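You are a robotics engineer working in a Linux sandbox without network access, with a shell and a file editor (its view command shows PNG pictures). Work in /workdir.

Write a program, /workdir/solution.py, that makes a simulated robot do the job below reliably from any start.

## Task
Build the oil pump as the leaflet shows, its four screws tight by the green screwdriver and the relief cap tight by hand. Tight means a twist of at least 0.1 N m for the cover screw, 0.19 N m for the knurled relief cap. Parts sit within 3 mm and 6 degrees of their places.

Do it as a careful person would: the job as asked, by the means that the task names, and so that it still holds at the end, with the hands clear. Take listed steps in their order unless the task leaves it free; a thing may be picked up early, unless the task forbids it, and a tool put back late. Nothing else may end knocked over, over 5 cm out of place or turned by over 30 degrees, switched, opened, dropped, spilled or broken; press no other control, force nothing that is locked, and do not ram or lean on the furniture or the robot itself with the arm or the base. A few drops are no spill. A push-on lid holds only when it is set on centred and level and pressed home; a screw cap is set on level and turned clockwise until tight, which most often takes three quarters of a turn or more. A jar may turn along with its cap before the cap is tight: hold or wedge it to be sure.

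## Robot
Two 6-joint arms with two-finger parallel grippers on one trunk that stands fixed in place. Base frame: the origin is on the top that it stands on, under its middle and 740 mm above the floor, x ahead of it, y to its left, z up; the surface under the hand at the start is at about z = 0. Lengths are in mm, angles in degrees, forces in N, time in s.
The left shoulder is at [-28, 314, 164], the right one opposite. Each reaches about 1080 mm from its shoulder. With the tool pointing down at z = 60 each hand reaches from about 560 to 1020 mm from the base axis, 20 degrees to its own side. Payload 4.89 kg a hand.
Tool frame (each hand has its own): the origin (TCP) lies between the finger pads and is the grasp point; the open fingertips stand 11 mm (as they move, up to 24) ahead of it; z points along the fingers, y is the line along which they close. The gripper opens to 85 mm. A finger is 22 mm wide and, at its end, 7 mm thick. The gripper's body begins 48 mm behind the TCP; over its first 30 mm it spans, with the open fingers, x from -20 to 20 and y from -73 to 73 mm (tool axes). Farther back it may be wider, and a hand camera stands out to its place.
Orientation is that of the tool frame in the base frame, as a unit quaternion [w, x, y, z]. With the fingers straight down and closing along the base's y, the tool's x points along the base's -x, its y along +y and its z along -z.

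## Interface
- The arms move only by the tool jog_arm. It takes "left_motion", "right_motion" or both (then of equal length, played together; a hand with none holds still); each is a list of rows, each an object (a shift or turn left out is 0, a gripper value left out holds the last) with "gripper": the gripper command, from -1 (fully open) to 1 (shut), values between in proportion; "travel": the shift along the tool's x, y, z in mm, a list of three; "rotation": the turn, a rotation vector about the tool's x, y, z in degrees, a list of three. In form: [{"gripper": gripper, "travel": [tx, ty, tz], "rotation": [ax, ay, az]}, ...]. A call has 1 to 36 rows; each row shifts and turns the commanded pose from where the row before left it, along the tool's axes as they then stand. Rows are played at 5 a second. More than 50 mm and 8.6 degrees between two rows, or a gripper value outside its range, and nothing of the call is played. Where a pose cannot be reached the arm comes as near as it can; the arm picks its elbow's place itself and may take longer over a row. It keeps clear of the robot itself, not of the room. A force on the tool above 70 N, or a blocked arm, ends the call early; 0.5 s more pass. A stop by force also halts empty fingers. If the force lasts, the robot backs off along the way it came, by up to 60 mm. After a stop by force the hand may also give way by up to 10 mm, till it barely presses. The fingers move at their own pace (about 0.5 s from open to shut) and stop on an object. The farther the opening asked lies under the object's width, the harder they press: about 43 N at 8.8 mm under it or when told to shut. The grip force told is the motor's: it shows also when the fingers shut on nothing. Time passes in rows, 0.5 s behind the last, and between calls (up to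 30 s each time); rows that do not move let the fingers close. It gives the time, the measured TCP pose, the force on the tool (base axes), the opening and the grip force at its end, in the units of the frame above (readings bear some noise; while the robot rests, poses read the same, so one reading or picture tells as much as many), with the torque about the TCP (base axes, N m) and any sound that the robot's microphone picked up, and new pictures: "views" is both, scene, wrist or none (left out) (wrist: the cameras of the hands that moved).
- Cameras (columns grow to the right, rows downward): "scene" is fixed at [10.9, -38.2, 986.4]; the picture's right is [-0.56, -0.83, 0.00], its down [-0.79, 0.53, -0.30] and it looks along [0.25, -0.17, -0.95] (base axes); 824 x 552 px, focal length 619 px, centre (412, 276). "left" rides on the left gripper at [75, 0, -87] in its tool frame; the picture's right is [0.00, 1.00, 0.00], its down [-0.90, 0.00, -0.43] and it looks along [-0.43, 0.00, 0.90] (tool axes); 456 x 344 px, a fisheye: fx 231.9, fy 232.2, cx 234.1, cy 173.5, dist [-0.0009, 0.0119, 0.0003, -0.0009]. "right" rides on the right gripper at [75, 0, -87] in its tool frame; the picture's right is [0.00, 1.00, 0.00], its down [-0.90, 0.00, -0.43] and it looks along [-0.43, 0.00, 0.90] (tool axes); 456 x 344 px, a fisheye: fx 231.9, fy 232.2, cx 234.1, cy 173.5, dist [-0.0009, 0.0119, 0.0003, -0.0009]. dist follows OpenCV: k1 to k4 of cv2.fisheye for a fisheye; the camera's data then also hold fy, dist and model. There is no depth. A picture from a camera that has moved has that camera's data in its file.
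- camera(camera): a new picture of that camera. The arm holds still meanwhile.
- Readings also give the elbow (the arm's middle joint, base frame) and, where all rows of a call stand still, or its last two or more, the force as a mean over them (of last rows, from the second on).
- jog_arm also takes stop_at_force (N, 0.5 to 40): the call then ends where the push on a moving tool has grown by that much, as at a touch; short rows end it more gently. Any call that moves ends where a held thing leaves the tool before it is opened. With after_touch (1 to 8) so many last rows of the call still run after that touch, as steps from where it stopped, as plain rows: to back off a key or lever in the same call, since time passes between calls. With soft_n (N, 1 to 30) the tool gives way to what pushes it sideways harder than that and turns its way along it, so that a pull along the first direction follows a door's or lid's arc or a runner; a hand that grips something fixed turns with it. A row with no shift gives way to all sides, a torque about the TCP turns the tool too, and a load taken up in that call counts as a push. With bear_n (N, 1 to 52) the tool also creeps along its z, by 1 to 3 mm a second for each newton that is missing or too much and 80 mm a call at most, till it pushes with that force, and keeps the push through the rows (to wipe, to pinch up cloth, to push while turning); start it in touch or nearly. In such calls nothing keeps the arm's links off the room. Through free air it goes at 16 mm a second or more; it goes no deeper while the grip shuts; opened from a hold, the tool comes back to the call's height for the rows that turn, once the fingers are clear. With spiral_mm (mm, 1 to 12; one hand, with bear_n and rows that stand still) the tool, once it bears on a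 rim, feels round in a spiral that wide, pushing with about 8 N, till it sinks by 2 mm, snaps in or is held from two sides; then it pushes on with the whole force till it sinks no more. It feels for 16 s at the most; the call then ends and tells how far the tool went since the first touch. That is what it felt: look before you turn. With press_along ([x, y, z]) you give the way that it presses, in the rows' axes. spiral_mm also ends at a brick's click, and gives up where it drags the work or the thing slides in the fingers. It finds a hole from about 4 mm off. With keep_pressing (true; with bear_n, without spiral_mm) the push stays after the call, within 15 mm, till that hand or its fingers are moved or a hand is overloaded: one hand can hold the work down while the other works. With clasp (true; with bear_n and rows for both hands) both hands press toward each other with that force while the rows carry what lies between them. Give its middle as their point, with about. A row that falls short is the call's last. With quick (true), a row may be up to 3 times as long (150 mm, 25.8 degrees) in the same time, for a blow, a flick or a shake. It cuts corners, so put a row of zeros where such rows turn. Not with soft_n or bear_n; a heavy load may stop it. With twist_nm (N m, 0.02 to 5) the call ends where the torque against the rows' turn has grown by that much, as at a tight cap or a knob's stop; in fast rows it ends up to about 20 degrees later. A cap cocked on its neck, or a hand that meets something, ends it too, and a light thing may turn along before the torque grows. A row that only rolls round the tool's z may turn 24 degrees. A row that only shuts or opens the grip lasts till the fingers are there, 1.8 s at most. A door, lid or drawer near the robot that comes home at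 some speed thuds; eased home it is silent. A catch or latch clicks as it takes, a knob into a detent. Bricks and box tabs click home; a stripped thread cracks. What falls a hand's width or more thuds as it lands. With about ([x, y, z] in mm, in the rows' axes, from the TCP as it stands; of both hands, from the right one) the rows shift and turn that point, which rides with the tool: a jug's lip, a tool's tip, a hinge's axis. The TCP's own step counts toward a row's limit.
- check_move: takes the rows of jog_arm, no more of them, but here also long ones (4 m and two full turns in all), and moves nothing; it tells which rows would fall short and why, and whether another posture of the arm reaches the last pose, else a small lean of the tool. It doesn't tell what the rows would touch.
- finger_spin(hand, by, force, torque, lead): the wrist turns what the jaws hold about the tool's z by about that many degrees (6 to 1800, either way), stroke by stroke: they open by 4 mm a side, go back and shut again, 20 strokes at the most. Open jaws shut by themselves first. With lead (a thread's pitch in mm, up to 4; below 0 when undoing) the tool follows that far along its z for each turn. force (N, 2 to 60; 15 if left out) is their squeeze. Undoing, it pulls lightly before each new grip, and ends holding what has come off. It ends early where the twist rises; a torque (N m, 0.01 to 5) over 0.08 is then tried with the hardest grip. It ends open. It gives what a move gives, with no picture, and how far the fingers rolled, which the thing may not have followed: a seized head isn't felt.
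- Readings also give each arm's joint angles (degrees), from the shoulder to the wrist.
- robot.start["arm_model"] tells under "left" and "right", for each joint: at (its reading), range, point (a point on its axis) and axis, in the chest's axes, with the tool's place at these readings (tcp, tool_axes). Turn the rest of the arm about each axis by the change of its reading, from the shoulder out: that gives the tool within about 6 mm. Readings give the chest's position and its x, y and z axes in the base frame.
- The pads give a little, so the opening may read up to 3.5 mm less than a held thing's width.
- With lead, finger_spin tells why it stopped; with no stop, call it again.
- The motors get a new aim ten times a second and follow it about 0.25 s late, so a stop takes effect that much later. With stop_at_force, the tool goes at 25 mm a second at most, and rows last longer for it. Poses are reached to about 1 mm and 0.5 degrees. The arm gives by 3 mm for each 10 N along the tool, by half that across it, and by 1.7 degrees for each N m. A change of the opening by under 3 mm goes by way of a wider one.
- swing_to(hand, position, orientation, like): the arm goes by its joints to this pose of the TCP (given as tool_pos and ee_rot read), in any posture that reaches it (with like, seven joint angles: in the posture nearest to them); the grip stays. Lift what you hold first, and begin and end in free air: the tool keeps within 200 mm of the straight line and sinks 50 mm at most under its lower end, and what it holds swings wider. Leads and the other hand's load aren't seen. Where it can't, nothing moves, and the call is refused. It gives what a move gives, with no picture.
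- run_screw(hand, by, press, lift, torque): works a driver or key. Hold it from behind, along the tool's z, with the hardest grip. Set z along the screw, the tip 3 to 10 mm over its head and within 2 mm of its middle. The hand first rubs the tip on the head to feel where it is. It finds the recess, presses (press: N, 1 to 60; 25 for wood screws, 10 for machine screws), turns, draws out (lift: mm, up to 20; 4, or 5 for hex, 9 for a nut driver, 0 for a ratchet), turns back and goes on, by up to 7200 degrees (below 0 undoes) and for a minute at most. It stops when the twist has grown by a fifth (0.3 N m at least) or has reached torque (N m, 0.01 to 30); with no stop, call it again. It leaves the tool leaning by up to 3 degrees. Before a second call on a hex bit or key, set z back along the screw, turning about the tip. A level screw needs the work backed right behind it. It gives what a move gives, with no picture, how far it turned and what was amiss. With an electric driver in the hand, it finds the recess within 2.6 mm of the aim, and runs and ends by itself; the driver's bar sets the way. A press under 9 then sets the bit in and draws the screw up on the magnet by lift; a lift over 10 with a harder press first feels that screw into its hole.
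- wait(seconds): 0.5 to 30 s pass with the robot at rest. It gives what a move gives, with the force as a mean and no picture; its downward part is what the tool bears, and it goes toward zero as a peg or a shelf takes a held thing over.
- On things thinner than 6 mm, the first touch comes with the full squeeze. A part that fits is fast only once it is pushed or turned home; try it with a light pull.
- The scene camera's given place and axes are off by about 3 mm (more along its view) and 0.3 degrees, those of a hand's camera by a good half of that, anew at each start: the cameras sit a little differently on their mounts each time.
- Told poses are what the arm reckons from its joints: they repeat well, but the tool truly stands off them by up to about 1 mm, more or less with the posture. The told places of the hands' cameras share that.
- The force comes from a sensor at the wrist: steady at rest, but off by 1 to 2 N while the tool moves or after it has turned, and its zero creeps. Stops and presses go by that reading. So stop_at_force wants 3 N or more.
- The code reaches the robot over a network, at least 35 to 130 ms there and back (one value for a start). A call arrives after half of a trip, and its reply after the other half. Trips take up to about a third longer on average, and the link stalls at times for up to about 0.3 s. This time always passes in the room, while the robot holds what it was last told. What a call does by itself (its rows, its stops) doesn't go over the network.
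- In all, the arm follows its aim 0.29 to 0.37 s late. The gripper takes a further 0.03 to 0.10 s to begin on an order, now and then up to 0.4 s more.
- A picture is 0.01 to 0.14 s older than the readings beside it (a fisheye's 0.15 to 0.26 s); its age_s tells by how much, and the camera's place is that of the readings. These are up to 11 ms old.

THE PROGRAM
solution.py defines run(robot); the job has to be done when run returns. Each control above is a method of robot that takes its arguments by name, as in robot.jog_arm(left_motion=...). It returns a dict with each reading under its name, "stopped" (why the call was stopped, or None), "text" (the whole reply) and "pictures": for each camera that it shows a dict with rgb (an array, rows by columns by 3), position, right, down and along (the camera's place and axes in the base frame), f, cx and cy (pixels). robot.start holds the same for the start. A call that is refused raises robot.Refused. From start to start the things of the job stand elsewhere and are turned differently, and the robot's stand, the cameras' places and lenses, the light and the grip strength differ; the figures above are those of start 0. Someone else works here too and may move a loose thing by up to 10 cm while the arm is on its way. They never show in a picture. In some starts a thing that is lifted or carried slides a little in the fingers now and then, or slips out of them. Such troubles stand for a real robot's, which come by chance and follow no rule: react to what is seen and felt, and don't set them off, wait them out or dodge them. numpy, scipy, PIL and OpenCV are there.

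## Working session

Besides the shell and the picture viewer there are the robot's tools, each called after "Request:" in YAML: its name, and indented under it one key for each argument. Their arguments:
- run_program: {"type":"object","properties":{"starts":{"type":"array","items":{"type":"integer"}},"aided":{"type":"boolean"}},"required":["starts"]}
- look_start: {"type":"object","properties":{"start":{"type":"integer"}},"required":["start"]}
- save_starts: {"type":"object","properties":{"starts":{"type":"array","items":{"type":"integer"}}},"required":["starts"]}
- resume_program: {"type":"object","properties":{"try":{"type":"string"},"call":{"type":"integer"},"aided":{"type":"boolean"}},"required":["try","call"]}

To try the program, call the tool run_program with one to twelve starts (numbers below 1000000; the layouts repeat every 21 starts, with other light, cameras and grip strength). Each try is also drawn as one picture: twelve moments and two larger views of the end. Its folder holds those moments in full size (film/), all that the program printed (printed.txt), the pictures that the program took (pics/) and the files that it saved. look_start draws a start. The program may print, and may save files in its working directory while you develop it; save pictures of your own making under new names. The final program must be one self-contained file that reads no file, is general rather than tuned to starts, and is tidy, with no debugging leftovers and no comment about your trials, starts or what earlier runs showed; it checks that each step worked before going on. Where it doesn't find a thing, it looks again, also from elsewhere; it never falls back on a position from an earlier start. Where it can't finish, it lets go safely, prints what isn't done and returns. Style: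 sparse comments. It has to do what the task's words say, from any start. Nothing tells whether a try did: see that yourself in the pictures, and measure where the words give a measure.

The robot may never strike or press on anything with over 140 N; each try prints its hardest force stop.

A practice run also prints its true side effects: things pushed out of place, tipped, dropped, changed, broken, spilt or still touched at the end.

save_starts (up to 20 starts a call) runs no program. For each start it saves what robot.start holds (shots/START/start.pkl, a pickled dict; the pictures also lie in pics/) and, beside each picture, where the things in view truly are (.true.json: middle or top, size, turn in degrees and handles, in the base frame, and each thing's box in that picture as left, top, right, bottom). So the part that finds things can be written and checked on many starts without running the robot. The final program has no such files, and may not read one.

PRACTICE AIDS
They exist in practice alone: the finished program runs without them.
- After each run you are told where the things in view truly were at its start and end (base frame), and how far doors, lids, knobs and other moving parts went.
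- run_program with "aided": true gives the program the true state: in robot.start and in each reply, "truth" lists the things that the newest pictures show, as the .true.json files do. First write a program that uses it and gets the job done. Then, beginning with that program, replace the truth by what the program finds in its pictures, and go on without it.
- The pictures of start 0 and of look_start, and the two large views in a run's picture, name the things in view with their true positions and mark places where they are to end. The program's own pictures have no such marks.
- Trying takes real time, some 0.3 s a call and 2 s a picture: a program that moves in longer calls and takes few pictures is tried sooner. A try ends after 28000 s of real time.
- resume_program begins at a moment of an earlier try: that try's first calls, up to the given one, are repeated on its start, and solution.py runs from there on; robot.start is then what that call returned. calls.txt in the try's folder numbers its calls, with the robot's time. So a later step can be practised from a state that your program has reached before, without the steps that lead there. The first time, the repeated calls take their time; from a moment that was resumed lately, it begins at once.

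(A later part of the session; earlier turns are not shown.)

```bash
cd /workdir && cat src/10_geom.py src/20_shapes.py src/30_arm.py
```

```text
"""Builds the gear oil pump of the leaflet with two arms, guided by the hand cameras and by touch."""
import collections
import copy
import functools
import itertools

import cv2
import numpy as np
from scipy import ndimage
from scipy.spatial.distance import cdist
from scipy.spatial.transform import Rotation

X, Y, Z = np.eye(3)
HANDS = ("right", "left")
OTHER = {"right": "left", "left": "right"}


class Setback(Exception):
    """A step did not work out; it may be tried again."""


# ---------------------------------------------------------------- poses

def pose(p=(0, 0, 0), R=np.eye(3)):
    T = np.eye(4)
    T[:3, :3], T[:3, 3] = R, p
    return T


def shift(x=0.0, y=0.0, z=0.0):
    return pose((x, y, z))


def turn(axis, degrees=1.0):
    return pose(R=Rotation.from_rotvec(np.asarray(axis, float) * degrees, degrees=True).as_matrix())


def inv(T):
    return np.linalg.inv(T)


def carry(T, points):
    return np.asarray(points, float) @ T[:3, :3].T + T[:3, 3]


def rotvec(R):
    return Rotation.from_matrix(R[:3, :3]).as_rotvec(degrees=True)


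def norm(v):
    return np.linalg.norm(v, axis=-1)


def unit(v):
    return v / np.maximum(norm(v), 1e-9)[..., None]


def dot(a, b):
    return (a * b).sum(-1)


def angle(a, b):
    return np.degrees(np.arccos(np.clip(dot(unit(a), unit(b)), -1, 1)))


def heading(v):
    return np.degrees(np.arctan2(v[1], v[0]))


def wrap(degrees, period=360.0):
    return (degrees + period / 2) % period - period / 2


def between(A, B, t):
    return pose(A[:3, 3] + t * (B[:3, 3] - A[:3, 3]), (A @ turn(rotvec(inv(A) @ B), t))[:3, :3])


def aligned(axis, p=(0, 0, 0)):
    """The pose at p whose z lies along axis, by the least turn."""
    about = np.cross(Z, axis)
    return pose(p) @ turn(unit(about) if norm(about) > 1e-6 else X, angle(Z, axis))


DOWN = turn(Y, 180)


# ---------------------------------------------------------------- shapes

def rod(radius, z0, z1, x=0.0, y=0.0):
    return [x, y, (z0 + z1) / 2, radius, radius, (z1 - z0) / 2, radius]


def slab(half_x, half_y, z0, z1, x=0.0, y=0.0, corner=4.0):
    return [x, y, (z0 + z1) / 2, half_x, half_y, (z1 - z0) / 2, corner]


# Each part stands on its origin, the way up that it is built in.
SHAPES = {
    "dowel": [rod(4, 0, 41)],
    "housing": [slab(29, 54, 0, 18)],
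    "drive": [rod(6, 0, 11), rod(19, 11, 28), rod(6, 28, 67)],
    "idler": [rod(6, 0, 11), rod(19, 11, 28), rod(6, 28, 51)],
    "cover": [slab(29, 54, 0, 12)],
    "bush": [rod(9, 0, 11), rod(12.7, 11, 20)],
    "screw": [rod(3, 0, 36), rod(5.5, 36, 40)],
    "piston": [rod(7, 0, 22)],
    "spring": [rod(6.5, 0, 26)],
    "cap": [rod(16, 0, 38)],
    "driver": [rod(3, 0, 102), rod(12.5, 102, 127), rod(16, 127, 186), rod(14, 186, 204)],
    "base": [slab(29, 54, 7, 28), slab(45.5, 99, 0, 7, -6, -23), slab(7.7, 14, 7, 20, y=-66, corner=0),
             rod(15, 7, 39, y=-92), rod(11, 39, 52, y=-92), slab(7.5, 5, 14, 25, -22, -92, 0)]
            + [rod(6, 7, 10, x, y) for x in (-42, 30.5) for y in (-112.7, 66.3)],
    "gear rack": [slab(60, 66, 0, 16, -10, 180)],
    "pin rack": [slab(55, 75, 0, 12, -10, -230)] + [rod(6.5, 12, 22, 20, -173 - 38 * i) for i in range(4)],
    "neighbour": [slab(62, 32, 0, 16, 0, 390), rod(28, 16, 80, 37, 390), rod(14, 16, 55, -35, 390),
                  slab(70, 62, 0, 40, 5, 525), rod(40, 40, 132, 15, 525), slab(130, 300, 0, 90, 20, 900)],
    "leaflet": [slab(80, 211, 0, 298, 79, corner=0)],
    "trunk": [rod(52, 0, 90), slab(80, 28, 85, 112, -8), rod(17, 112, 900)],
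}

SCREW_SEATS = [(20, 43), (-20, -43), (-20, 43), (20, -43)]


def bores(z, gear, dowel, screw):
    return ([rod(gear, z, z, y=y) for y in (-16, 16)] + [rod(dowel, z, z, y=y) for y in (-45, 45)]
            + [rod(screw, z, z, x, y) for x, y in SCREW_SEATS])


HOLES = {
    "base": bores(28, 6, 3.9, 2.8) + [rod(7.6, 52, 52, y=-92)],
    "housing": bores(18, 19.8, 4.3, 3.4), "cover": bores(12, 9.1, 4.1, 3.1), "bush": [rod(6.4, 20, 20)],
    "gear rack": [rod(r, 16, 16, x, y) for r, x in ((9.8, -42), (6.8, 22)) for y in (144, 216)],
    "pin rack": [rod(r, 12, 12, -40, -173 - 38 * i) for i, r in enumerate((4.7, 4.7, 7.7, 7.2))],
}


class Thing:
    def __init__(self, kind, T):
        self.kind, self.T = kind, T
        self.solids = np.array(SHAPES[kind], float)
        self.low = (self.solids[:, :3] - self.solids[:, 3:6]).min(0)
        self.high = (self.solids[:, :3] + self.solids[:, 3:6]).max(0)
        self.length = self.high[2]
        self.radius = norm(self.high - self.low) / 2
        self.volume = 7 * self.solids[:, 3:6].prod(1).sum()
        self.built = False

    @property
    def middle(self):
        return carry(self.T, (self.low + self.high) / 2)

    @property
    def axis(self):
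        return self.T[:3, 2]

    def distance(self, points):
        """Signed distance of points from the surface."""
        local = (points - self.T[:3, 3]) @ self.T[:3, :3]
        s = self.solids
        d = np.abs(local[..., None, :] - s[:, :3]) - s[:, 3:6]
        dx, dy = d[..., 0] + s[:, 6], d[..., 1] + s[:, 6]
        flat = np.hypot(np.maximum(dx, 0), np.maximum(dy, 0)) + np.minimum(np.maximum(dx, dy), 0) - s[:, 6]
        up = d[..., 2]
        return (np.hypot(np.maximum(flat, 0), np.maximum(up, 0)) + np.minimum(np.maximum(flat, up), 0)).min(-1)

    def skin(self, step=8.0):
        """Points on the side walls, in the thing's own frame."""
        rings = []
        for s in self.solids:
            outline = rim(s, step)[0]
            for z in np.linspace(-s[5], s[5], int(2 * s[5] / step) + 2):
                rings.append(outline + (s[2] + z) * Z)
        return np.vstack(rings)


def rim(solid, step):
    """Points and outward normals round a solid's cross-section, at height 0."""
    x, y, _, hx, hy, _, r = solid
    points, normals = [], []
    corners = np.array([[1, 1, 0], [-1, 1, 0], [-1, -1, 0], [1, -1, 0]]) * [hx - r, hy - r, 0]
    for i in range(4):
        n = max(int(r * np.pi / 2 / step + 0.5), 1 if hx > r else 3)
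        for a in (i + (np.arange(n) + 0.5) / n) * np.pi / 2:
            normals.append([np.cos(a), np.sin(a), 0])
            points.append(corners[i] + r * np.array(normals[-1]))
        side = corners[(i + 1) % 4] - corners[i]
        n = int(norm(side) / step + 0.5)
        for t in (np.arange(n) + 0.5) / max(n, 1):
            normals.append(np.cross(unit(side), Z))
            points.append(corners[i] + t * side + r * normals[-1])
    return np.array(points) + [x, y, 0], np.array(normals)


def ends(solid, step=4.0, grow=0.0):
    """The lower and the upper rim of a solid."""
    solid = np.add(solid, [0, 0, 0, grow, grow, 0, max(grow, -solid[6])])
    return np.array([rim(solid, step)[0] + (solid[2] + side * solid[5]) * Z for side in (-1, 1)])


# ---------------------------------------------------------------- arms

MIRROR = {"right": np.array([1.0, 1, 1]), "left": np.array([1.0, -1, 1])}
SHOULDER = np.array([60.0, -420, 163.9])
UPPER, FORE, SIDE, WRIST, TOOL = 425.0, 392.0, 134.0, 100.0, 242.0
JOINT_LOW = np.array([-165.0, -92, 12, -62, 15, -171])
JOINT_HIGH = np.array([165.0, 108, 155.5, 269, 165, 171])
CAMERA = np.array([75.0, 0, -87])
GAZE = unit(np.array([-0.43, 0, 0.903]))


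def links(hand, q):
    """Tool poses, and the links as capsules (start, end, radius), for rows of joint angles."""
    q = np.radians(np.atleast_2d(q))
    ahead = np.stack([np.cos(q[:, 0]), np.sin(q[:, 0]), 0 * q[:, 0]], -1)
    side = np.cross(Z, ahead)
    lift, bend, pitch, swing, roll = (q[:, i, None] for i in range(1, 6))
    upper = np.sin(lift) * ahead + np.cos(lift) * Z
    fore = np.sin(lift + bend) * ahead + np.cos(lift + bend) * Z
    out = np.cos(lift + bend - pitch) * ahead - np.sin(lift + bend - pitch) * Z
    z = np.sin(swing) * np.cross(side, out) + np.cos(swing) * side
    x = -out * np.cos(roll) - np.cross(z, out) * np.sin(roll)
    S = SHOULDER + 0 * ahead
    E = S + UPPER * upper
    V = E + FORE * fore
    W = V + SIDE * side + WRIST * out
    m = MIRROR[hand]
    capsules = [(S - 164 * Z, S - 100 * Z, 76), (S - 100 * Z, S + 20 * Z, 60),
                (S + 38 * side, S + 158 * side, 60), (S + 138 * side, E + 138 * side, 50),
                (E + 27 * side, E + 147 * side, 58), (E + 7 * side, V + 7 * side, 40),
                (V - 13 * side, V + 127 * side, 41), (W - 110 * out, W + 10 * out, 41),
                (W - 20 * z, W + 90 * z, 40)]
    T = np.tile(np.eye(4), (len(q), 1, 1))
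    T[:, :3] = np.stack([x * m, np.cross(z * m, x * m), z * m, (W + TOOL * z) * m], -1)
    return T, [(a * m, b * m, r) for a, b, r in capsules]


def joints(hand, T):
    """Joint angles for tool poses; NaN where out of reach."""
    T = np.reshape(T, (-1, 4, 4))
    x, z, p = (T[:, :3, i] * MIRROR[hand] for i in (0, 2, 3))
    W = p - TOOL * z - SHOULDER
    radius = np.hypot(W[:, 0], W[:, 1])
    with np.errstate(invalid="ignore"):
        pan = np.arctan2(W[:, 1], W[:, 0]) - np.arcsin(SIDE / np.where(radius > 150, radius, np.nan))
        ahead = np.stack([np.cos(pan), np.sin(pan), 0 * pan], -1)
        side = np.cross(Z, ahead)
        out = unit(np.cross(z, side))
        u, v = dot(W - WRIST * out, ahead), (W - WRIST * out)[:, 2]
        bend = np.arccos((u * u + v * v - UPPER ** 2 - FORE ** 2) / (2 * UPPER * FORE))
        lift = np.arctan2(u, v) - np.arctan2(FORE * np.sin(bend), UPPER + FORE * np.cos(bend))
        pitch = lift + bend - np.arctan2(-out[:, 2], dot(out, ahead))
        roll = np.arctan2(-dot(x, np.cross(z, out)), -dot(x, out))
        q = np.degrees(np.stack([pan, lift, bend, pitch, np.arccos(dot(z, side)), roll], -1))
        middle = (JOINT_LOW + JOINT_HIGH) / 2
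        q = wrap(q - middle) + middle
        q[~((q >= JOINT_LOW) & (q <= JOINT_HIGH)).all(1)] = np.nan
    return q


def fingertip(gap):
    """How far the fingertips stand ahead of the TCP."""
    return np.sqrt(57.15 ** 2 - (gap / 2 - 5.4) ** 2) - 32.5


def gripper_balls(gap):
    """The gripper as rows of x, y, z, radius and wanted margin, in the tool frame."""
    tip, y = fingertip(gap), gap / 2
    finger = [(x, y + 3.7, tip - z, 3.7, 0) for x in (-7.3, 0, 7.3) for z in (3.7, 10, 17.5, 25, 33)]
    finger += [(x, y + t, tip - 0.5, 0.3, 0) for x in (-10.3, 10.3) for t in (0.5, 7)]
    finger += [(x, y + 9.5, tip - z, 4, 0) for x in (-4, 4) for z in (11, 18, 25, 33)]
    knuckle = np.array([58 + gap * 0.1, -66 - gap * 0.27])
    heel, inner = np.array([y + 26, tip - 50]), np.array([y + 8, tip - 45])
    for x in (-9, 9):
        finger += [(x, *p, 8, 1) for p in np.linspace(heel, knuckle, 5)]
        finger += [(x, *(heel + inner) / 2, 8, 1)]
        finger += [(x * 1.3, *p, 8, 1) for p in np.linspace(inner, (13, -81), 5)[:4]]
    body = [(0, s, -68, 21, 2) for s in (-14, 14)] + [(0, s, -86, 22, 2) for s in (-24, 24)]
    body += [(0, 0, z, 40, 3) for z in (-118, -140)]
    body += [(-40, s, z, 16, 3) for s in (-10, 10) for z in (-93, -110, -127)]
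    body += [(83, 0, -100, 26, 3), (52, 0, -117, 14, 3)]
    finger = np.array(finger)
    return np.vstack([finger, finger * [1, -1, 1, 1, 1], body])


def link_balls(capsules):
    counts = (0, 0, 3, 9, 3, 11, 4, 4, 4)
    centres = [a + t * (b - a) for (a, b, _), n in zip(capsules, counts) for t in np.linspace(0, 1, n)]
    radii = [r for (_, _, r), n in zip(capsules, counts) for _ in range(n)]
    return np.stack(centres, 1), np.array(radii, float)


def capsule_distance(points, capsules):
    nearest = np.inf
    for a, b, r in capsules:
        a, ab = a[:, None], (b - a)[:, None]
        t = np.clip(dot(points - a, ab) / dot(ab, ab), 0, 1)
        nearest = np.minimum(nearest, norm(points - a - t[..., None] * ab) - r)
    return nearest
```

```bash
cd /workdir && cat src/40_robot.py src/45_grasp.py
```

```text
# ---------------------------------------------------------------- moving

STAGE_WALL, STAGE_BACK = -391.0, 450.0
CRUISE = 72.0
PARKS = {
    "left": [(-10, -15, 105, 90, 90, 0), (-50, -15, 105, 90, 90, 0), (-10, -25, 75, 50, 90, 0)],
    "right": [(pan, lift, bend, lift + bend, 90, 0) for lift, bend in ((-22, 95), (-20, 55), (0, 35))
              for pan in range(-150, 151, 15)],
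}


def height(T, balls):
    """How high the lowest of the balls stands, for each tool pose."""
    return (T[..., 2, :3] @ balls[:, :3].T - balls[:, 3]).min(-1) + T[..., 2, 3]


class Rig:
    """The robot in its room: what stands where, and collision-free motion."""

    def __init__(self, robot):
        self.robot = robot
        self.read(robot.start)
        self.aim = {h: self.tool(h) for h in HANDS}
        self.opening = dict.fromkeys(HANDS, 85.0)
        self.load = dict.fromkeys(HANDS)
        self.things = [Thing("trunk", pose())]
        self.station = None
        self.balked = {h: [] for h in HANDS}
        self.mount = {h: pose() for h in HANDS}
        self.random = np.random.default_rng(0)

    def read(self, reply):
        self.now = reply
        return reply

    def tool(self, hand):
        w, x, y, z = self.now[hand + "_ee_rot"]
        return pose(self.now[hand + "_tool_pos"], Rotation.from_quat([x, y, z, w]).as_matrix())

    def q(self, hand):
        return np.delete(np.array(self.now[hand + "_joint angles"], float), 2)

    def gap(self, hand):
        return self.now[hand + "_finger_gap"]

    def force(self, hand):
        return np.array(self.now[hand + "_wrist_force"], float)

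    def torque(self, hand):
        return np.array(self.now[hand + "_ft_torque"], float)

    def hand_balls(self, hand, gap=None, load=True):
        """The gripper and its load; load is a (thing, pose in the tool) pair, or True for the present one."""
        balls = gripper_balls(self.gap(hand) if gap is None else gap)
        load = self.load[hand] if load is True else load
        if load:
            skin = carry(load[1], load[0].skin(10))
            balls = np.vstack([balls, np.c_[skin, np.zeros((len(skin), 2))]])
        return balls

    def room_distance(self, points, skip=(), reach=110.0):
        p = carry(inv(self.station), points)
        d = np.minimum(p[..., 2], np.minimum(p[..., 1] - STAGE_WALL, STAGE_BACK - p[..., 0]))
        held = [load[0] for load in self.load.values() if load]
        for thing in self.things:
            if thing not in skip and thing not in held:
                local = carry(inv(thing.T), points)
                near = ((local > thing.low - reach) & (local < thing.high + reach)).all(-1)
                d[near] = np.minimum(d[near], thing.distance(points[near]))
        return d

    def clearance(self, hand, q, balls, skip=(), other="now"):
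        """Spare room (mm) per posture. other: the other arm's joints, "now", or None for its foot alone."""
        q = np.atleast_2d(q)
        spare = np.full(len(q), -99.0)
        valid = np.flatnonzero(np.isfinite(q).all(1))
        for part in np.array_split(valid, len(valid) // 300 + 1) if len(valid) else ():
            T, capsules = links(hand, q[part])
            grip = balls[:, :3] @ T[:, :3, :3].transpose(0, 2, 1) + T[:, None, :3, 3]
            arm, radii = link_balls(capsules)
            worst = [(self.room_distance(grip, skip, 65) - balls[:, 3] - balls[:, 4]).min(1),
                     (self.room_distance(arm, skip, 90) - radii - 4).min(1),
                     (capsule_distance(grip, capsules[:4] + capsules[5:6]) - balls[:, 3] - 9 - 6.5 * balls[:, 4]).min(1),
                     (capsule_distance(arm[:, -12:], capsules[:4]) - radii[-12:] - 9).min(1)]
            points = np.concatenate([grip, arm], 1)
            sizes = np.r_[balls[:, 3], radii]
            mate = OTHER[hand]
            mate_T, mate_links = links(mate, self.q(mate) if other is None or isinstance(other, str) else other)
            if other is None:
                mate_links = mate_links[:2]
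            else:
                held = self.hand_balls(mate)
                spots = carry(mate_T[0], held[:, :3])
                for row, index in [np.nonzero(norm(points - mate_T[0, :3, 3]) < 280)]:
                    if len(row):
                        d = np.full(points.shape[:2], 99.0)
                        d[row, index] = (cdist(points[row, index], spots) - held[:, 3]).min(1) - sizes[index]
                        worst.append(d.min(1) - 30)
            worst.append((capsule_distance(points, mate_links) - sizes - (10 if other is None else 20)).min(1))
            worst += [(norm(q[part] - bad) - 7) * 3 for bad in self.balked[hand]]
            spare[part] = np.min(worst, 0)
        return spare

    def route(self, hand, goal, margin=14.0, tries=400):
        """Joint-space waypoints to goal, or None."""
        start, balls = self.q(hand), self.hand_balls(hand)
        ends = links(hand, [start, goal])[0]
        ends_spare, ends_height = self.clearance(hand, [start, goal], balls), height(ends, balls)

        def free(a, b):
            q = np.linspace(a, b, int(np.abs((b - a) * [1, 1, 1, 0.6, 0.6, 0.4]).max() / 1.2) + 2)
            T = links(hand, q)[0]
            away = norm(T[:, None, :3, 3] - ends[:, :3, 3])
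            if (height(T, balls) < np.minimum(CRUISE, (ends_height - 3 + 0.2 * away).min(1))).any():
                return False
            need = np.minimum(margin, (np.minimum(ends_spare, margin) - 1.5 + 0.06 * away).min(1))
            return all((self.clearance(hand, q[k], balls) >= need[k]).all()
                       for k in (slice(None, None, 7), slice(None)))

        if free(start, goal):
            return [start, goal]
        trees = [[(start, None)], [(goal, None)]]
        for attempt in range(tries):
            side = attempt % 2
            spread = min(0.25 + attempt / 60, 2.0)
            mix = self.random.random()
            q = start + mix * (goal - start) + spread * self.random.normal(0, [25, 14, 18, 22, 14, 40])
            if attempt < 12:
                base = links(hand, (start, goal)[side])[0][0]
                q = joints(hand, shift(z=45 * (attempt // 2 + 1)) @ base)[0]
            q = np.clip(q, JOINT_LOW, JOINT_HIGH)
            if self.clearance(hand, q, balls)[0] < min(margin, ends_spare.min() + 3):
                continue
            joined = []
            for tree in trees:
                near = sorted(tree, key=lambda node: norm((node[0] - q) * [1, 1, 1, 0.5, 0.5, 0.3]))[:2]
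                parent = next((node for node in near if free(node[0], q)), None)
                if parent:
                    tree.append((q, parent))
                    joined.append(tree[-1])
            if len(joined) == 2:
                halves = []
                for node in joined:
                    halves.append([])
                    while node:
                        halves[-1].append(node[0])
                        node = node[1]
                path = halves[0][::-1] + halves[1][1:]
                short = [path[0]]
                while len(path) > 1:
                    k = next(k for k in range(len(path) - 1, 0, -1) if k == 1 or free(path[0], path[k]))
                    path = path[k:]
                    short.append(path[0])
                return short
        return None

    def play(self, hand, poses, opening=None, **options):
        """Runs through tool poses, a row each."""
        if opening is not None:
            self.opening[hand] = float(np.clip(opening, 0, 85))
        rows, at = [], self.aim[hand]
        for T in poses:
            start, whole = at, inv(at) @ T
            n = int(max(norm(whole[:3, 3]) / 48, norm(rotvec(whole)) / 8.3)) + 1
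            for to in (between(start, T, (i + 1) / n) for i in range(n)):
                step, at = inv(at) @ to, to
                rows.append({"gripper": 1 - self.opening[hand] / 42.5,
                             "travel": step[:3, 3].tolist(), "rotation": rotvec(step).tolist()})
        for i in range(0, len(rows), 36):
            reply = self.read(self.robot.jog_arm(**{hand + "_motion": rows[i:i + 36]}, **options))
            if reply["stopped"]:
                break
        now = self.tool(hand)
        if reply["stopped"]:
            at = now
        elif "bear_n" in options:
            at = now @ pose(np.array(options.get("press_along", Z)) * 0.3 * options["bear_n"])
        else:
            miss = inv(at) @ now
            at = between(at, now, 1.0 if norm(miss[:3, 3]) > 3 or norm(rotvec(miss)) > 2 else 0.25)
        self.aim[hand] = at
        return reply

    def line(self, hand, T, step=40.0, **options):
        A = self.aim[hand]
        n = int(max(norm(T[:3, 3] - A[:3, 3]) / step, norm(rotvec(inv(A) @ T)) / 7)) + 1
        return self.play(hand, [between(A, T, (i + 1) / n) for i in range(n)], **options)

    def run_to(self, hand, poses, **options):
        reply = self.play(hand, poses, **options)
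        if reply["stopped"]:
            raise Setback("stopped on the way: " + reply["stopped"])

    def glide(self, hand, T, step=20.0, **options):
        """A straight move that has to arrive."""
        reply = self.line(hand, T, step, **options)
        if reply["stopped"] or not self.reached(hand, T, 4):
            raise Setback("a straight move ended early: " + (reply["stopped"] or "out of reach"))

    def reached(self, hand, T, slack):
        miss = inv(self.tool(hand)) @ T
        return norm(miss[:3, 3]) < slack and norm(rotvec(miss)) < slack / 2

    def set_opening(self, hand, opening):
        return self.play(hand, [self.aim[hand]] * 2, opening)

    def follow(self, hand, path):
        for a, b in zip(path, path[1:]):
            T = links(hand, np.linspace(a, b, 101))[0]
            turns = Rotation.from_matrix(T[:-1, :3, :3].transpose(0, 2, 1) @ T[1:, :3, :3]).magnitude()
            effort = np.maximum(norm(np.diff(T[:, :3, 3], axis=0)) / 36, np.degrees(turns) / 7.2)
            total = np.r_[0, np.cumsum(effort)]
            marks = np.interp(np.linspace(0, total[-1], int(total[-1]) + 2)[1:], total, np.linspace(0, 1, 101))
            self.run_to(hand, links(hand, a + marks[:, None] * (b - a))[0])
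            if not self.reached(hand, T[-1], 8):
                left = b - self.q(hand)
                self.balked[hand].append(self.q(hand) + 9 * unit(left) if norm(left) > 9 else b + 3 * unit(left))
                return False
        return True

    def park_for(self, hand, postures, balls, skip=()):
        """Postures of the other arm that leave room for these postures of hand, the nearest first."""
        mate = OTHER[hand]
        parks = np.array(PARKS[mate], float)
        parks = parks[self.clearance(mate, parks, self.hand_balls(mate), other=None) > 15]
        alone = np.minimum(self.clearance(hand, postures, balls, skip, None), 25) - 0.5
        for park in [self.q(mate)] + sorted(parks, key=lambda q: norm((q - self.q(mate))[:3])):
            if (self.clearance(hand, postures, balls, skip, park) >= alone).all():
                yield park

    def travel(self, hand, goal, tries):
        for _ in range(4):
            path = self.route(hand, goal, tries=tries) if self.clearance(hand, goal, self.hand_balls(hand))[0] > -6 else None
            if path is None:
                break
            if self.follow(hand, path):
                return True
        return False

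    def go(self, hand, T, then=(), skip=()):
        """Moves through free air to T; the other arm makes way for it and for the poses that follow."""
        postures = joints(hand, np.array([T, *then]))
        if not np.isfinite(postures).all():
            raise Setback("out of reach")
        mate = OTHER[hand]
        for park in itertools.islice(self.park_for(hand, postures, self.hand_balls(hand), skip), 5):
            if norm(park - self.q(mate)) > 1 and not self.travel(mate, park, 120):
                self.park(hand)
                if not self.travel(mate, park, 300):
                    continue
            if self.travel(hand, postures[0], 250):
                return
        raise Setback("no free way")

    def park(self, hand):
        parks = np.array(PARKS[hand], float)
        parks = parks[self.clearance(hand, parks, self.hand_balls(hand)) > 15]
        return any(self.travel(hand, q, 150) for q in sorted(parks, key=lambda q: norm((q - self.q(hand))[:3]))[:3])


# ---------------------------------------------------------------- grasps

PLATES = ("housing", "cover")
# Where a part can be held: width, height of upright fingertips, highest middle of a leaning grip, and cost.
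HOLDS = {
    "dowel": [(8, 22, 33, 0)], "bush": [(25, 13.5, 16, 0)], "screw": [(11, 32, 38, 0), (6, 14, 20, 6)],
    "drive": [(12, 46, 58, 0), (12, 36, 44, 3), (37, 14, 20, 7)], "idler": [(12, 35, 43, 0), (37, 14, 20, 7)],
    "piston": [(14, 12, 17, 0), (14, 6, 11, 5)], "spring": [(13, 14, 20, 0), (13, 6, 13, 5)],
    "cap": [(32, 16, 30, 0), (32, 27, 32, 2)], "housing": [(58, 4, 13, 0), (58, 10, 15, 1)],
    "cover": [(58, 3, 9, 0), (58, 7, 10, 2)],
}
Move = collections.namedtuple("Move", "cost part hand width opening pick place")


def grip_pose(width, anchor, pitch, across=0.0, bite=6.0):
    """The tool on a part's axis at anchor, leaning by pitch; the axis crosses the pads bite behind their tips."""
    return shift(z=anchor) @ turn(Y, pitch) @ DOWN @ shift(x=across, z=bite - fingertip(width))


@functools.cache
def grips(kind):
    """Groups of (cost, width, tool poses in the part's frame), the surest first."""
    groups = []
    for width, tips, highest, cost in HOLDS[kind]:
        for lean in (0, 12, 24, 36) + (() if kind in PLATES else (48, 60, 72, 85)):
            s, c = np.sin(np.radians(lean)), np.cos(np.radians(lean))
            anchor, pitches = min(tips + 6 * c + 11 * s, max(highest, tips + 6 * c ** 4)), {lean, -lean}
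            if kind in PLATES:
                for off in (0, 14, 28, 40):
                    poses = [shift(y=y) @ turn(Z, 90) @ grip_pose(width, anchor, p) for p in pitches for y in {off, -off}]
                    groups.append((cost + lean / 12 + off / 14, width, poses))
                if kind == "housing":
                    poses = [shift(x, y) @ turn(Z, 90) @ grip_pose(12, anchor, p)
                             for p in pitches for x in (-23, 23) for y in (-16, 16)]
                    groups.append((cost + lean / 12 + 8, 12, poses))
            else:
                groups.append((cost + lean / 12, width, [grip_pose(width, anchor, p) for p in pitches]))
                if lean > 30:
                    poses = [grip_pose(width, anchor, p, np.sign(p) * 8 * c ** 0.5, 2.5) for p in pitches]
                    groups.append((cost + lean / 12 + 1.5, width, poses))

    def fits(G, width):
        balls = gripper_balls(width + 3)
        return (Thing(kind, pose()).distance(carry(G, balls[:, :3])) > balls[:, 3]).all() or width == 12 and kind in PLATES

    groups = [(cost, width, np.array([G for G in poses if fits(G, width)])) for cost, width, poses in groups]
    return sorted((group for group in groups if len(group[2])), key=lambda group: group[0])


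def spins(kind):
    return np.array([turn(Z, a) for a in range(0, 360, 180 if kind in PLATES else 15)])


def raised(T, balls, level=CRUISE + 6):
    """Tool poses lifted straight up until the hand is clear of the loose parts."""
    T = np.array(T)
    T[..., 2, 3] += np.maximum(level - height(T, balls), 10)
    return T


def spare_room(rig, hand, checks):
    """The least clearance per candidate over checks of (tool poses, balls, things to skip)."""
    spare = np.full(len(checks[0][0]), 99.0)
    for poses, balls, skip in checks:
        alive = np.flatnonzero(spare > 0)
        if len(alive):
            q = joints(hand, poses[alive])
            travel = np.nan_to_num(np.minimum(q - JOINT_LOW, JOINT_HIGH - q) * [1, 1, 3, 1, 1, 0.5]).min(1) - 2
            q[(travel < 0) | (height(poses[alive], balls) < 0)] = np.nan
            spare[alive] = np.min([spare[alive], travel, rig.clearance(hand, q, balls, skip, None)], 0)
    return spare


def access(rig, hand, poses, width, opening, part, skip=(), rise=70):
    """Clearance for coming to poses with open fingers and for lifting there with shut ones."""
    shut, wide = gripper_balls(width), gripper_balls(opening)
    back = poses @ shift(z=-35)
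    return spare_room(rig, hand, [(poses, wide, [part, *skip]), (poses, shut, [part, *skip]),
                                  (poses @ shift(z=-15), wide, [part, *skip]), (back, wide, [part, *skip]),
                                  (raised(back, wide), wide, [part, *skip]), (shift(z=25) @ poses, shut, [part, *skip]),
                                  (shift(z=rise) @ poses, shut, [part, *skip])])


def plan_move(rig, part, goals, limit=99.0, skip=(), hands=HANDS):
    """The surest way to take the part to one of the goals in a single grasp, or None."""
    best, turns = None, spins(part.kind)
    for cost, width, group in grips(part.kind):
        if cost > limit or best and cost >= best.cost:
            break
        for hand, grip in itertools.product(hands, group):
            picks, places = part.T @ turns @ grip, (np.array(goals)[:, None] @ turns @ grip).reshape(-1, 4, 4)
            picks = picks[(picks[:, 2, 2] < -0.2) & ((np.abs(picks[:, 2, 1]) < 0.14) | upright(part))]
            for spare, penalty in ((16, 0), (9, 1), (6, 3)) if len(picks) else ():
                take = access(rig, hand, picks, width, width + spare, part, skip, CRUISE + 6)
                if take.max() > (2.5 if spare == 16 else 0.8):
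                    break
            else:
                continue
            put = access(rig, hand, places, width, width + 7, part, skip)
            if put.max() > 0.3:
                q, ease = joints(hand, picks), np.array([1, 1, 1, 0.5, 0.5, 0.3]) / 400
                costs = np.where(take > 0.8, 3 / (1 + np.abs(take)) + norm((q - rig.q(hand)) * ease), 99)
                i = costs.argmin()
                more = np.where(put > 0.3, 2 / (1 + np.abs(put)) + norm((joints(hand, places) - q[i]) * ease), 99)
                total = cost + penalty + costs[i] + more.min() + 0.3 * (hand == "left")
                if best is None or total < best.cost:
                    best = Move(total, part, hand, width, width + spare, picks[i], places[more.argmin()] @ inv(grip))
                    best = best._replace(place=(best.place, grip))
    return best
```

```bash
cd /workdir && cat src/50_view.py src/52_edges.py src/55_look.py
```

```text
# ---------------------------------------------------------------- pictures

class View:
    """A picture with its camera's pose, and which of its pixels the robot leaves free."""

    def __init__(self, rig, picture, hand=None):
        self.hand = hand
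        self.told = pose(picture["position"], np.column_stack([picture[k] for k in ("right", "down", "along")]))
        self.T = self.told @ rig.mount.get(hand, pose())
        self.focal = np.array([picture["f"], picture.get("fy", picture["f"])])
        self.centre = np.array([picture["cx"], picture["cy"]])
        self.dist = picture.get("dist")
        self.rgb = cv2.GaussianBlur(picture["rgb"], (0, 0), 0.6)
        self.shape = self.rgb.shape[:2]
        self.backdrop = None
        self.free = norm(self.pixels() - self.centre) < (1.02 * self.focal[0] if hand else 1e3)
        for side in HANDS:
            T, capsules = links(side, rig.q(side))
            balls = rig.hand_balls(side, load=None)
            if side == hand:
                balls = balls[balls[:, 2] > -90]
            arm = [[*p, r, 0] for a, b, r in capsules for p in np.linspace(a[0], b[0], int(norm(b - a)[0] / 25) + 2)]
            balls[:, :3] = carry(T[0], balls[:, :3])
            self.free &= ~self.cover_balls(np.vstack([balls, arm]), 3.0)
            if rig.load[side]:
                hidden = np.zeros(self.shape, np.uint8)
                for outline in rims_of(rig.load[side][0].kind, 3.0):
                    self.paint(hidden, carry(T[0] @ rig.load[side][1], outline), 1)
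                self.free &= hidden == 0

    @property
    def eye(self):
        return self.T[:3, 3]

    def pixels(self):
        return np.moveaxis(np.indices(self.shape, np.float32)[::-1], 0, -1)

    def project(self, points, T=None):
        T = self.T if T is None else T
        p = (points - T[:3, 3]) @ T[:3, :3]
        r = np.hypot(p[..., 0], p[..., 1]) + 1e-9
        off_axis = np.minimum(np.arctan2(r, p[..., 2]), 1.5)
        if self.dist is None:
            spread = np.tan(off_axis)
        else:
            spread = off_axis * np.polyval([*self.dist[::-1], 1], off_axis ** 2)
        return self.centre + self.focal * p[..., :2] * (spread / r)[..., None]

    def cast(self, points, level=0.0):
        """Where the lines of sight through points meet a level plane."""
        return self.eye + (points - self.eye) * (self.eye[2] - level) / np.maximum(self.eye[2] - points[..., 2:], 20)

    def floor(self):
        """Where each pixel's line of sight meets the table."""
        flat = (self.pixels() - self.centre) / self.focal
        spread = norm(flat) + 1e-9
        off_axis = spread / np.polyval([*self.dist[::-1], 1], spread ** 2)
        rays = np.dstack([flat * (np.sin(off_axis) / spread)[..., None], np.cos(off_axis)]) @ self.T[:3, :3].T
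        return self.eye + rays * self.eye[2] / np.maximum(-rays[..., 2:], 1e-3)

    def paint(self, image, points, value):
        """Fills the outline of a convex set of points."""
        points = points[angle(points - self.eye, self.T[:3, 2]) < 84]
        if len(points) > 2:
            cv2.fillConvexPoly(image, cv2.convexHull(np.int32(self.project(points) * 16)), value, shift=4)

    def sample(self, image, uv):
        flat = np.asarray(uv, np.float32).reshape(-1, 2)
        rows = np.resize(flat, (len(flat) // 1024 + 1, 1024, 2))
        values = cv2.remap(image, rows, None, cv2.INTER_LINEAR)
        return values.reshape(-1, *image.shape[2:])[:len(flat)].reshape(*uv.shape[:-1], *image.shape[2:])

    def cover_balls(self, balls, margin):
        mask = np.zeros(self.shape, np.uint8)
        to, radius = balls[:, :3] - self.eye, balls[:, 3] + margin
        keep = (norm(to) > radius) & (angle(to, self.T[:3, 2]) < 100)
        to, half = unit(to[keep]), np.arcsin(radius[keep] / norm(to[keep]))[:, None, None]
        u = unit(np.cross(to, self.T[:3, 0] + 0.3 * self.T[:3, 1]))
        a = np.linspace(0, 2 * np.pi, 16, endpoint=False)[:, None]
        cone = np.cos(half) * to[:, None] + np.sin(half) * (np.cos(a) * u[:, None] + np.sin(a) * np.cross(to, u)[:, None])
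        for outline in self.project(self.eye + cone):
            cv2.fillPoly(mask, [np.round(outline).astype(np.int32)], 1)
        return mask > 0


def lattice(low, high, step, z=0.0):
    x, y = (np.arange(a, b, step, dtype=float) for a, b in zip(low, high))
    return np.stack(np.broadcast_arrays(x[:, None], y, float(z)), -1)


def tints(rgb):
    """Brightness, red against green, and green against blue, on a log scale."""
    return np.log(rgb + np.float32(6)) @ np.array([[0.3, 1, 0], [0.5, -1, 1], [0.2, 0, -1]], np.float32)


def guess_station(views):
    """Where the red plate and the two racks stand on the green mat, and how plainly."""
    floor, stencil = lattice((0, -1100), (700, 600), 4, 10), lattice((-120, -340), (120.1, 280), 4, 3)
    plate, rack, rack2 = (Thing(k, pose()).distance(stencil) for k in ("base", "gear rack", "pin rack"))
    fixed = np.minimum(plate, np.minimum(rack, rack2))
    ring = (plate < 0) & (Thing("base", pose()).distance(stencil + 15 * Z) > 4)
    band = (fixed > 4) & (fixed < 35)
    score = 0
    for view in views:
        tint = tints(view.rgb)
        green = (tint[..., 2] * 0.3 - tint[..., 1])[view.free & (tint[..., 0] > 3)]
        mat = np.median(tint[view.free & (tint[..., 0] > 3)][green > np.percentile(green, 85)], 0)
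        tint = tint - mat
        is_mat = (tint[..., 1] < 0.11) & (np.abs(tint[..., 2]) < 0.2)
        is_red = (tint[..., 1] > 0.55) & (tint[..., 2] < 0.25)
        uv = view.project(floor)
        for mask, weights in ((2 * is_mat - 1, band - 1.0 * (fixed < 0)), (is_red, 5.0 * ring - 2 * band)):
            seen = view.sample((mask * view.free).astype(np.float32), uv)
            score = score + cv2.matchTemplate(seen, weights.astype(np.float32), cv2.TM_CCORR)
    i, j = np.unravel_index(score.argmax(), score.shape)
    rival = np.where(norm(np.moveaxis(np.indices(score.shape), 0, -1) - [i, j]) > 15, score, 0).max()
    return shift(*(floor[i, j] - stencil[0, 0])[:2]), score[i, j] - rival


# ---------------------------------------------------------------- fitting models to edges

RAY_STEPS = np.array([1.5, 3, 5, 8, 12, 17, 23, 30, 38, 48, 60, 75])[:, None]
PROFILE = np.arange(-8, 8.1, 0.5)


def edges(thing, eye, others=()):
    """Points and directions of the edges that show from eye."""
    step = 1.2 + (thing.high - thing.low).max() / 70
    local = carry(inv(thing.T), eye)
    points, directions = [], []
    for solid in [*thing.solids, *HOLES.get(thing.kind, ())]:
        x, y, z, radius, _, half, corner = solid
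        ring, normals = rim(solid, step)
        for level in {z - half, z + half}:
            points.append(ring + level * Z)
            directions.append(np.cross(Z, normals))
        to = (local - [x, y, 0]) * [1, 1, 0]
        if half and corner == radius < norm(to):
            for sign in (-1, 1):
                out = carry(turn(Z, sign * np.degrees(np.arccos(radius / norm(to)))), radius * unit(to))
                levels = np.arange(z - half + step / 2, z + half, step)[:, None]
                points.append(out + [x, y, 0] + levels * Z)
                directions.append(Z + 0 * levels)
    points, directions = carry(thing.T, np.vstack(points)), np.vstack(directions) @ thing.T[:3, :3].T
    rays = points[:, None] + RAY_STEPS * unit(eye - points)[:, None]
    shown = thing.distance(rays).min(1) > -0.15
    for other in others:
        if other is not thing and other.distance(thing.middle) < thing.radius + 70:
            shown[shown] = other.distance(rays[shown]).min(1) > 0
    return points[shown], directions[shown]


def edge_offsets(view, points, directions, width):
    """Per edge point: its pixel and normal, the offset of the picture's edge along that, and its strength."""
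    uv = view.project(points)
    along = view.project(points + 0.1 * directions) - uv
    normals = unit(along[:, ::-1] * [1, -1])
    profile = view.sample(view.rgb, uv[:, None] + PROFILE[:, None] * normals[:, None]).astype(np.float32)
    slope = norm((profile[:, 2:] - profile[:, :-2]) / (profile.mean(1, keepdims=True) + 25)) ** 2
    pull = slope * np.exp(-0.5 * (PROFILE[1:-1] / width) ** 2)
    total = pull.sum(1) + 1e-9
    offsets = pull @ PROFILE[1:-1] / total
    free = np.minimum(*(view.sample(view.free.view(np.uint8), uv + s * 2 * normals) for s in (-1, 1)))
    strength = total / width / (total / width + 0.04) * np.minimum(norm(along) / 0.1, 2) / 2
    return uv, normals, offsets, strength * free


def nudge(amounts):
    return pose(amounts[:3]) @ turn(amounts[3:])


def edge_equations(view, thing, width, moves, others=()):
    """Weighted pixel offsets of the thing's edges, and how each of the small moves changes them."""
    points, directions = edges(thing, view.eye, others)
    if not len(points):
        return np.zeros((0, len(moves))), np.zeros(0)
    uv, normals, offsets, strength = edge_offsets(view, points, directions, width)
    weight = np.sqrt(strength / (1 + (offsets / (0.6 * width)) ** 2))
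    slopes = np.stack([dot(view.project(carry(move, points)) - uv, normals) for move in moves], 1)
    return slopes * weight[:, None], offsets * weight


def solve(equations, spreads, drift):
    """The least-squares step; spreads is how far each unknown may stray, drift how far it has."""
    A, b = (np.concatenate(part) for part in zip(*equations))
    prior = 4.0 / np.square(spreads)
    return np.linalg.solve(A.T @ A + np.diag(prior), A.T @ b - prior * drift)


def calibrate(rig, views):
    """Fits the station's place and both camera mounts to the edges of the pump base."""
    steps = np.eye(6)
    spreads = np.array([30, 30, 0.5, 0.05, 0.05, 0.2] + [2, 2, 2, 0.25, 0.25, 0.25] * 2)
    rough, drift = rig.station, np.zeros(18)
    for width in (5, 5, 4, 4, 3, 3, 2, 2, 1.5, 1.5, 1.2, 1.2, 1, 1, 1, 1):
        base, equations = Thing("base", rig.station), []
        for view in views:
            moves = [base.T @ nudge(s) @ inv(base.T) for s in steps]
            moves += [view.T @ inv(nudge(s * (view.hand == hand))) @ inv(view.T) for hand in HANDS for s in steps]
            equations.append(edge_equations(view, base, width, moves))
        drift += 1.4 * solve(equations, spreads, drift)
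        rig.station = rough @ nudge(drift[:6])
        rig.mount = {hand: nudge(drift[6 * i + 6:6 * i + 12]) for i, hand in enumerate(HANDS)}
        for view in views:
            view.T = view.told @ rig.mount[view.hand]


def fit_edges(thing, views, spreads, others=(), frame=np.eye(4), widths=(2, 2, 1.5, 1.5, 1.2, 1.2, 1, 1)):
    """Moves the thing onto its edges; spreads says how far it may shift and turn about frame's axes."""
    rough, drift = thing.T, np.zeros(6)
    pivot = pose(thing.middle, frame[:3, :3])
    moves = [pivot @ nudge(step) @ inv(pivot) for step in np.eye(6)]
    for width in widths:
        drift += 1.4 * solve([edge_equations(v, thing, width, moves, others) for v in views], spreads, drift)
        thing.T = pivot @ nudge(drift) @ inv(pivot) @ rough
    return drift


# ---------------------------------------------------------------- looking

SIGHT = carry(turn(Y, 7), GAZE)
LOOK_TURNS = np.array([turn(Z, yaw) @ DOWN @ turn(Y, pitch) @ turn(X, lean) for yaw in range(0, 360, 30)
                       for pitch, lean in ((0, 0), (-15, 0), (15, 0), (-30, 0), (0, -25), (0, 25), (15, -40), (15, 40))])


def snap(rig, hand):
    rig.read(rig.robot.wait(seconds=0.5))
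    return View(rig, rig.robot.camera(camera=hand)["pictures"][hand], hand)


def sees(view, point, reach):
    around = view.project(point + 14 * np.vstack([np.eye(3), -np.eye(3)]))
    to = view.eye - point
    return norm(to) < reach and angle(to, Z) < 52 and view.sample(view.free.astype(np.float32), around).min() > 0.9


def novelty(directions, known):
    """By how many degrees each direction differs from the nearest known one."""
    return angle(directions[:, None], np.array([-Z, *known])).min(1)


def look(rig, point, distance, known=(), hands=HANDS):
    """A picture of point from a side that is not yet known, or None."""
    tools = LOOK_TURNS.copy()
    backs = -tools[:, :3, :3] @ SIGHT
    tools[:, :3, 3] = point + distance * backs - tools[:, :3, :3] @ CAMERA
    sight = point + np.linspace(0.2, 0.85, 9)[:, None] * distance * backs[:, None]
    fresh = novelty(backs, known)
    usable = (fresh > 17) & (rig.room_distance(sight).min(1) > 8) & (height(tools, gripper_balls(85)) > CRUISE)
    options = []
    for rank, hand in enumerate(hands):
        q = joints(hand, tools)
        good = usable & (spare_room(rig, hand, [(tools, rig.hand_balls(hand), ())]) > 8)
        for i in np.flatnonzero(good):
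            capsules = links(hand, q[i])[1] + links(OTHER[hand], rig.q(OTHER[hand]))[1][:2]
            if capsule_distance(sight[i][None], capsules).min() > 15:
                travel = norm((q[i] - rig.q(hand)) * [1, 1, 1, 0.5, 0.5, 0.3])
                slant = abs(angle(backs[i], Z) - 28)
                options.append((min(fresh[i], 45) - 0.08 * travel - 0.6 * slant - 22 * rank, hand, tools[i]))
    for _, hand, T in sorted(options, key=lambda option: -option[0])[:3]:
        try:
            if rig.load[hand] is None and rig.opening[hand] < 85:
                rig.go(hand, T)
                if rig.clearance(hand, rig.q(hand), gripper_balls(85))[0] > 5:
                    rig.set_opening(hand, 85)
            else:
                rig.go(hand, T)
            return snap(rig, hand)
        except Setback:
            continue
    return None


def look_round(rig, point, distance, count, views=(), hands=HANDS):
    """Adds to views until count of them show point from different sides."""
    views, known = list(views), []
    for view in views:
        if sees(view, point, 1.45 * distance) and novelty((view.eye - point)[None], known)[0] > 22:
            known.append(view.eye - point)
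    while len(known) < count:
        view = look(rig, point, distance, known, hands) or look(rig, point, 1.35 * distance, known, hands)
        if view is None:
            break
        views.append(view)
        known.append(view.eye - point)
    return views


def survey_views(rig):
    views = []
    for i, y in enumerate(np.linspace(-345, 290, 7)):
        for x in np.linspace(-190, 190, 4)[::1 - i % 2 * 2]:
            point = carry(rig.station, [x, y, 20])
            if min(norm((point - SHOULDER * m)[:2]) for m in MIRROR.values()) > 95 and norm(point[:2]) > 75:
                views = look_round(rig, point, 255, 3, views)
    return views
```

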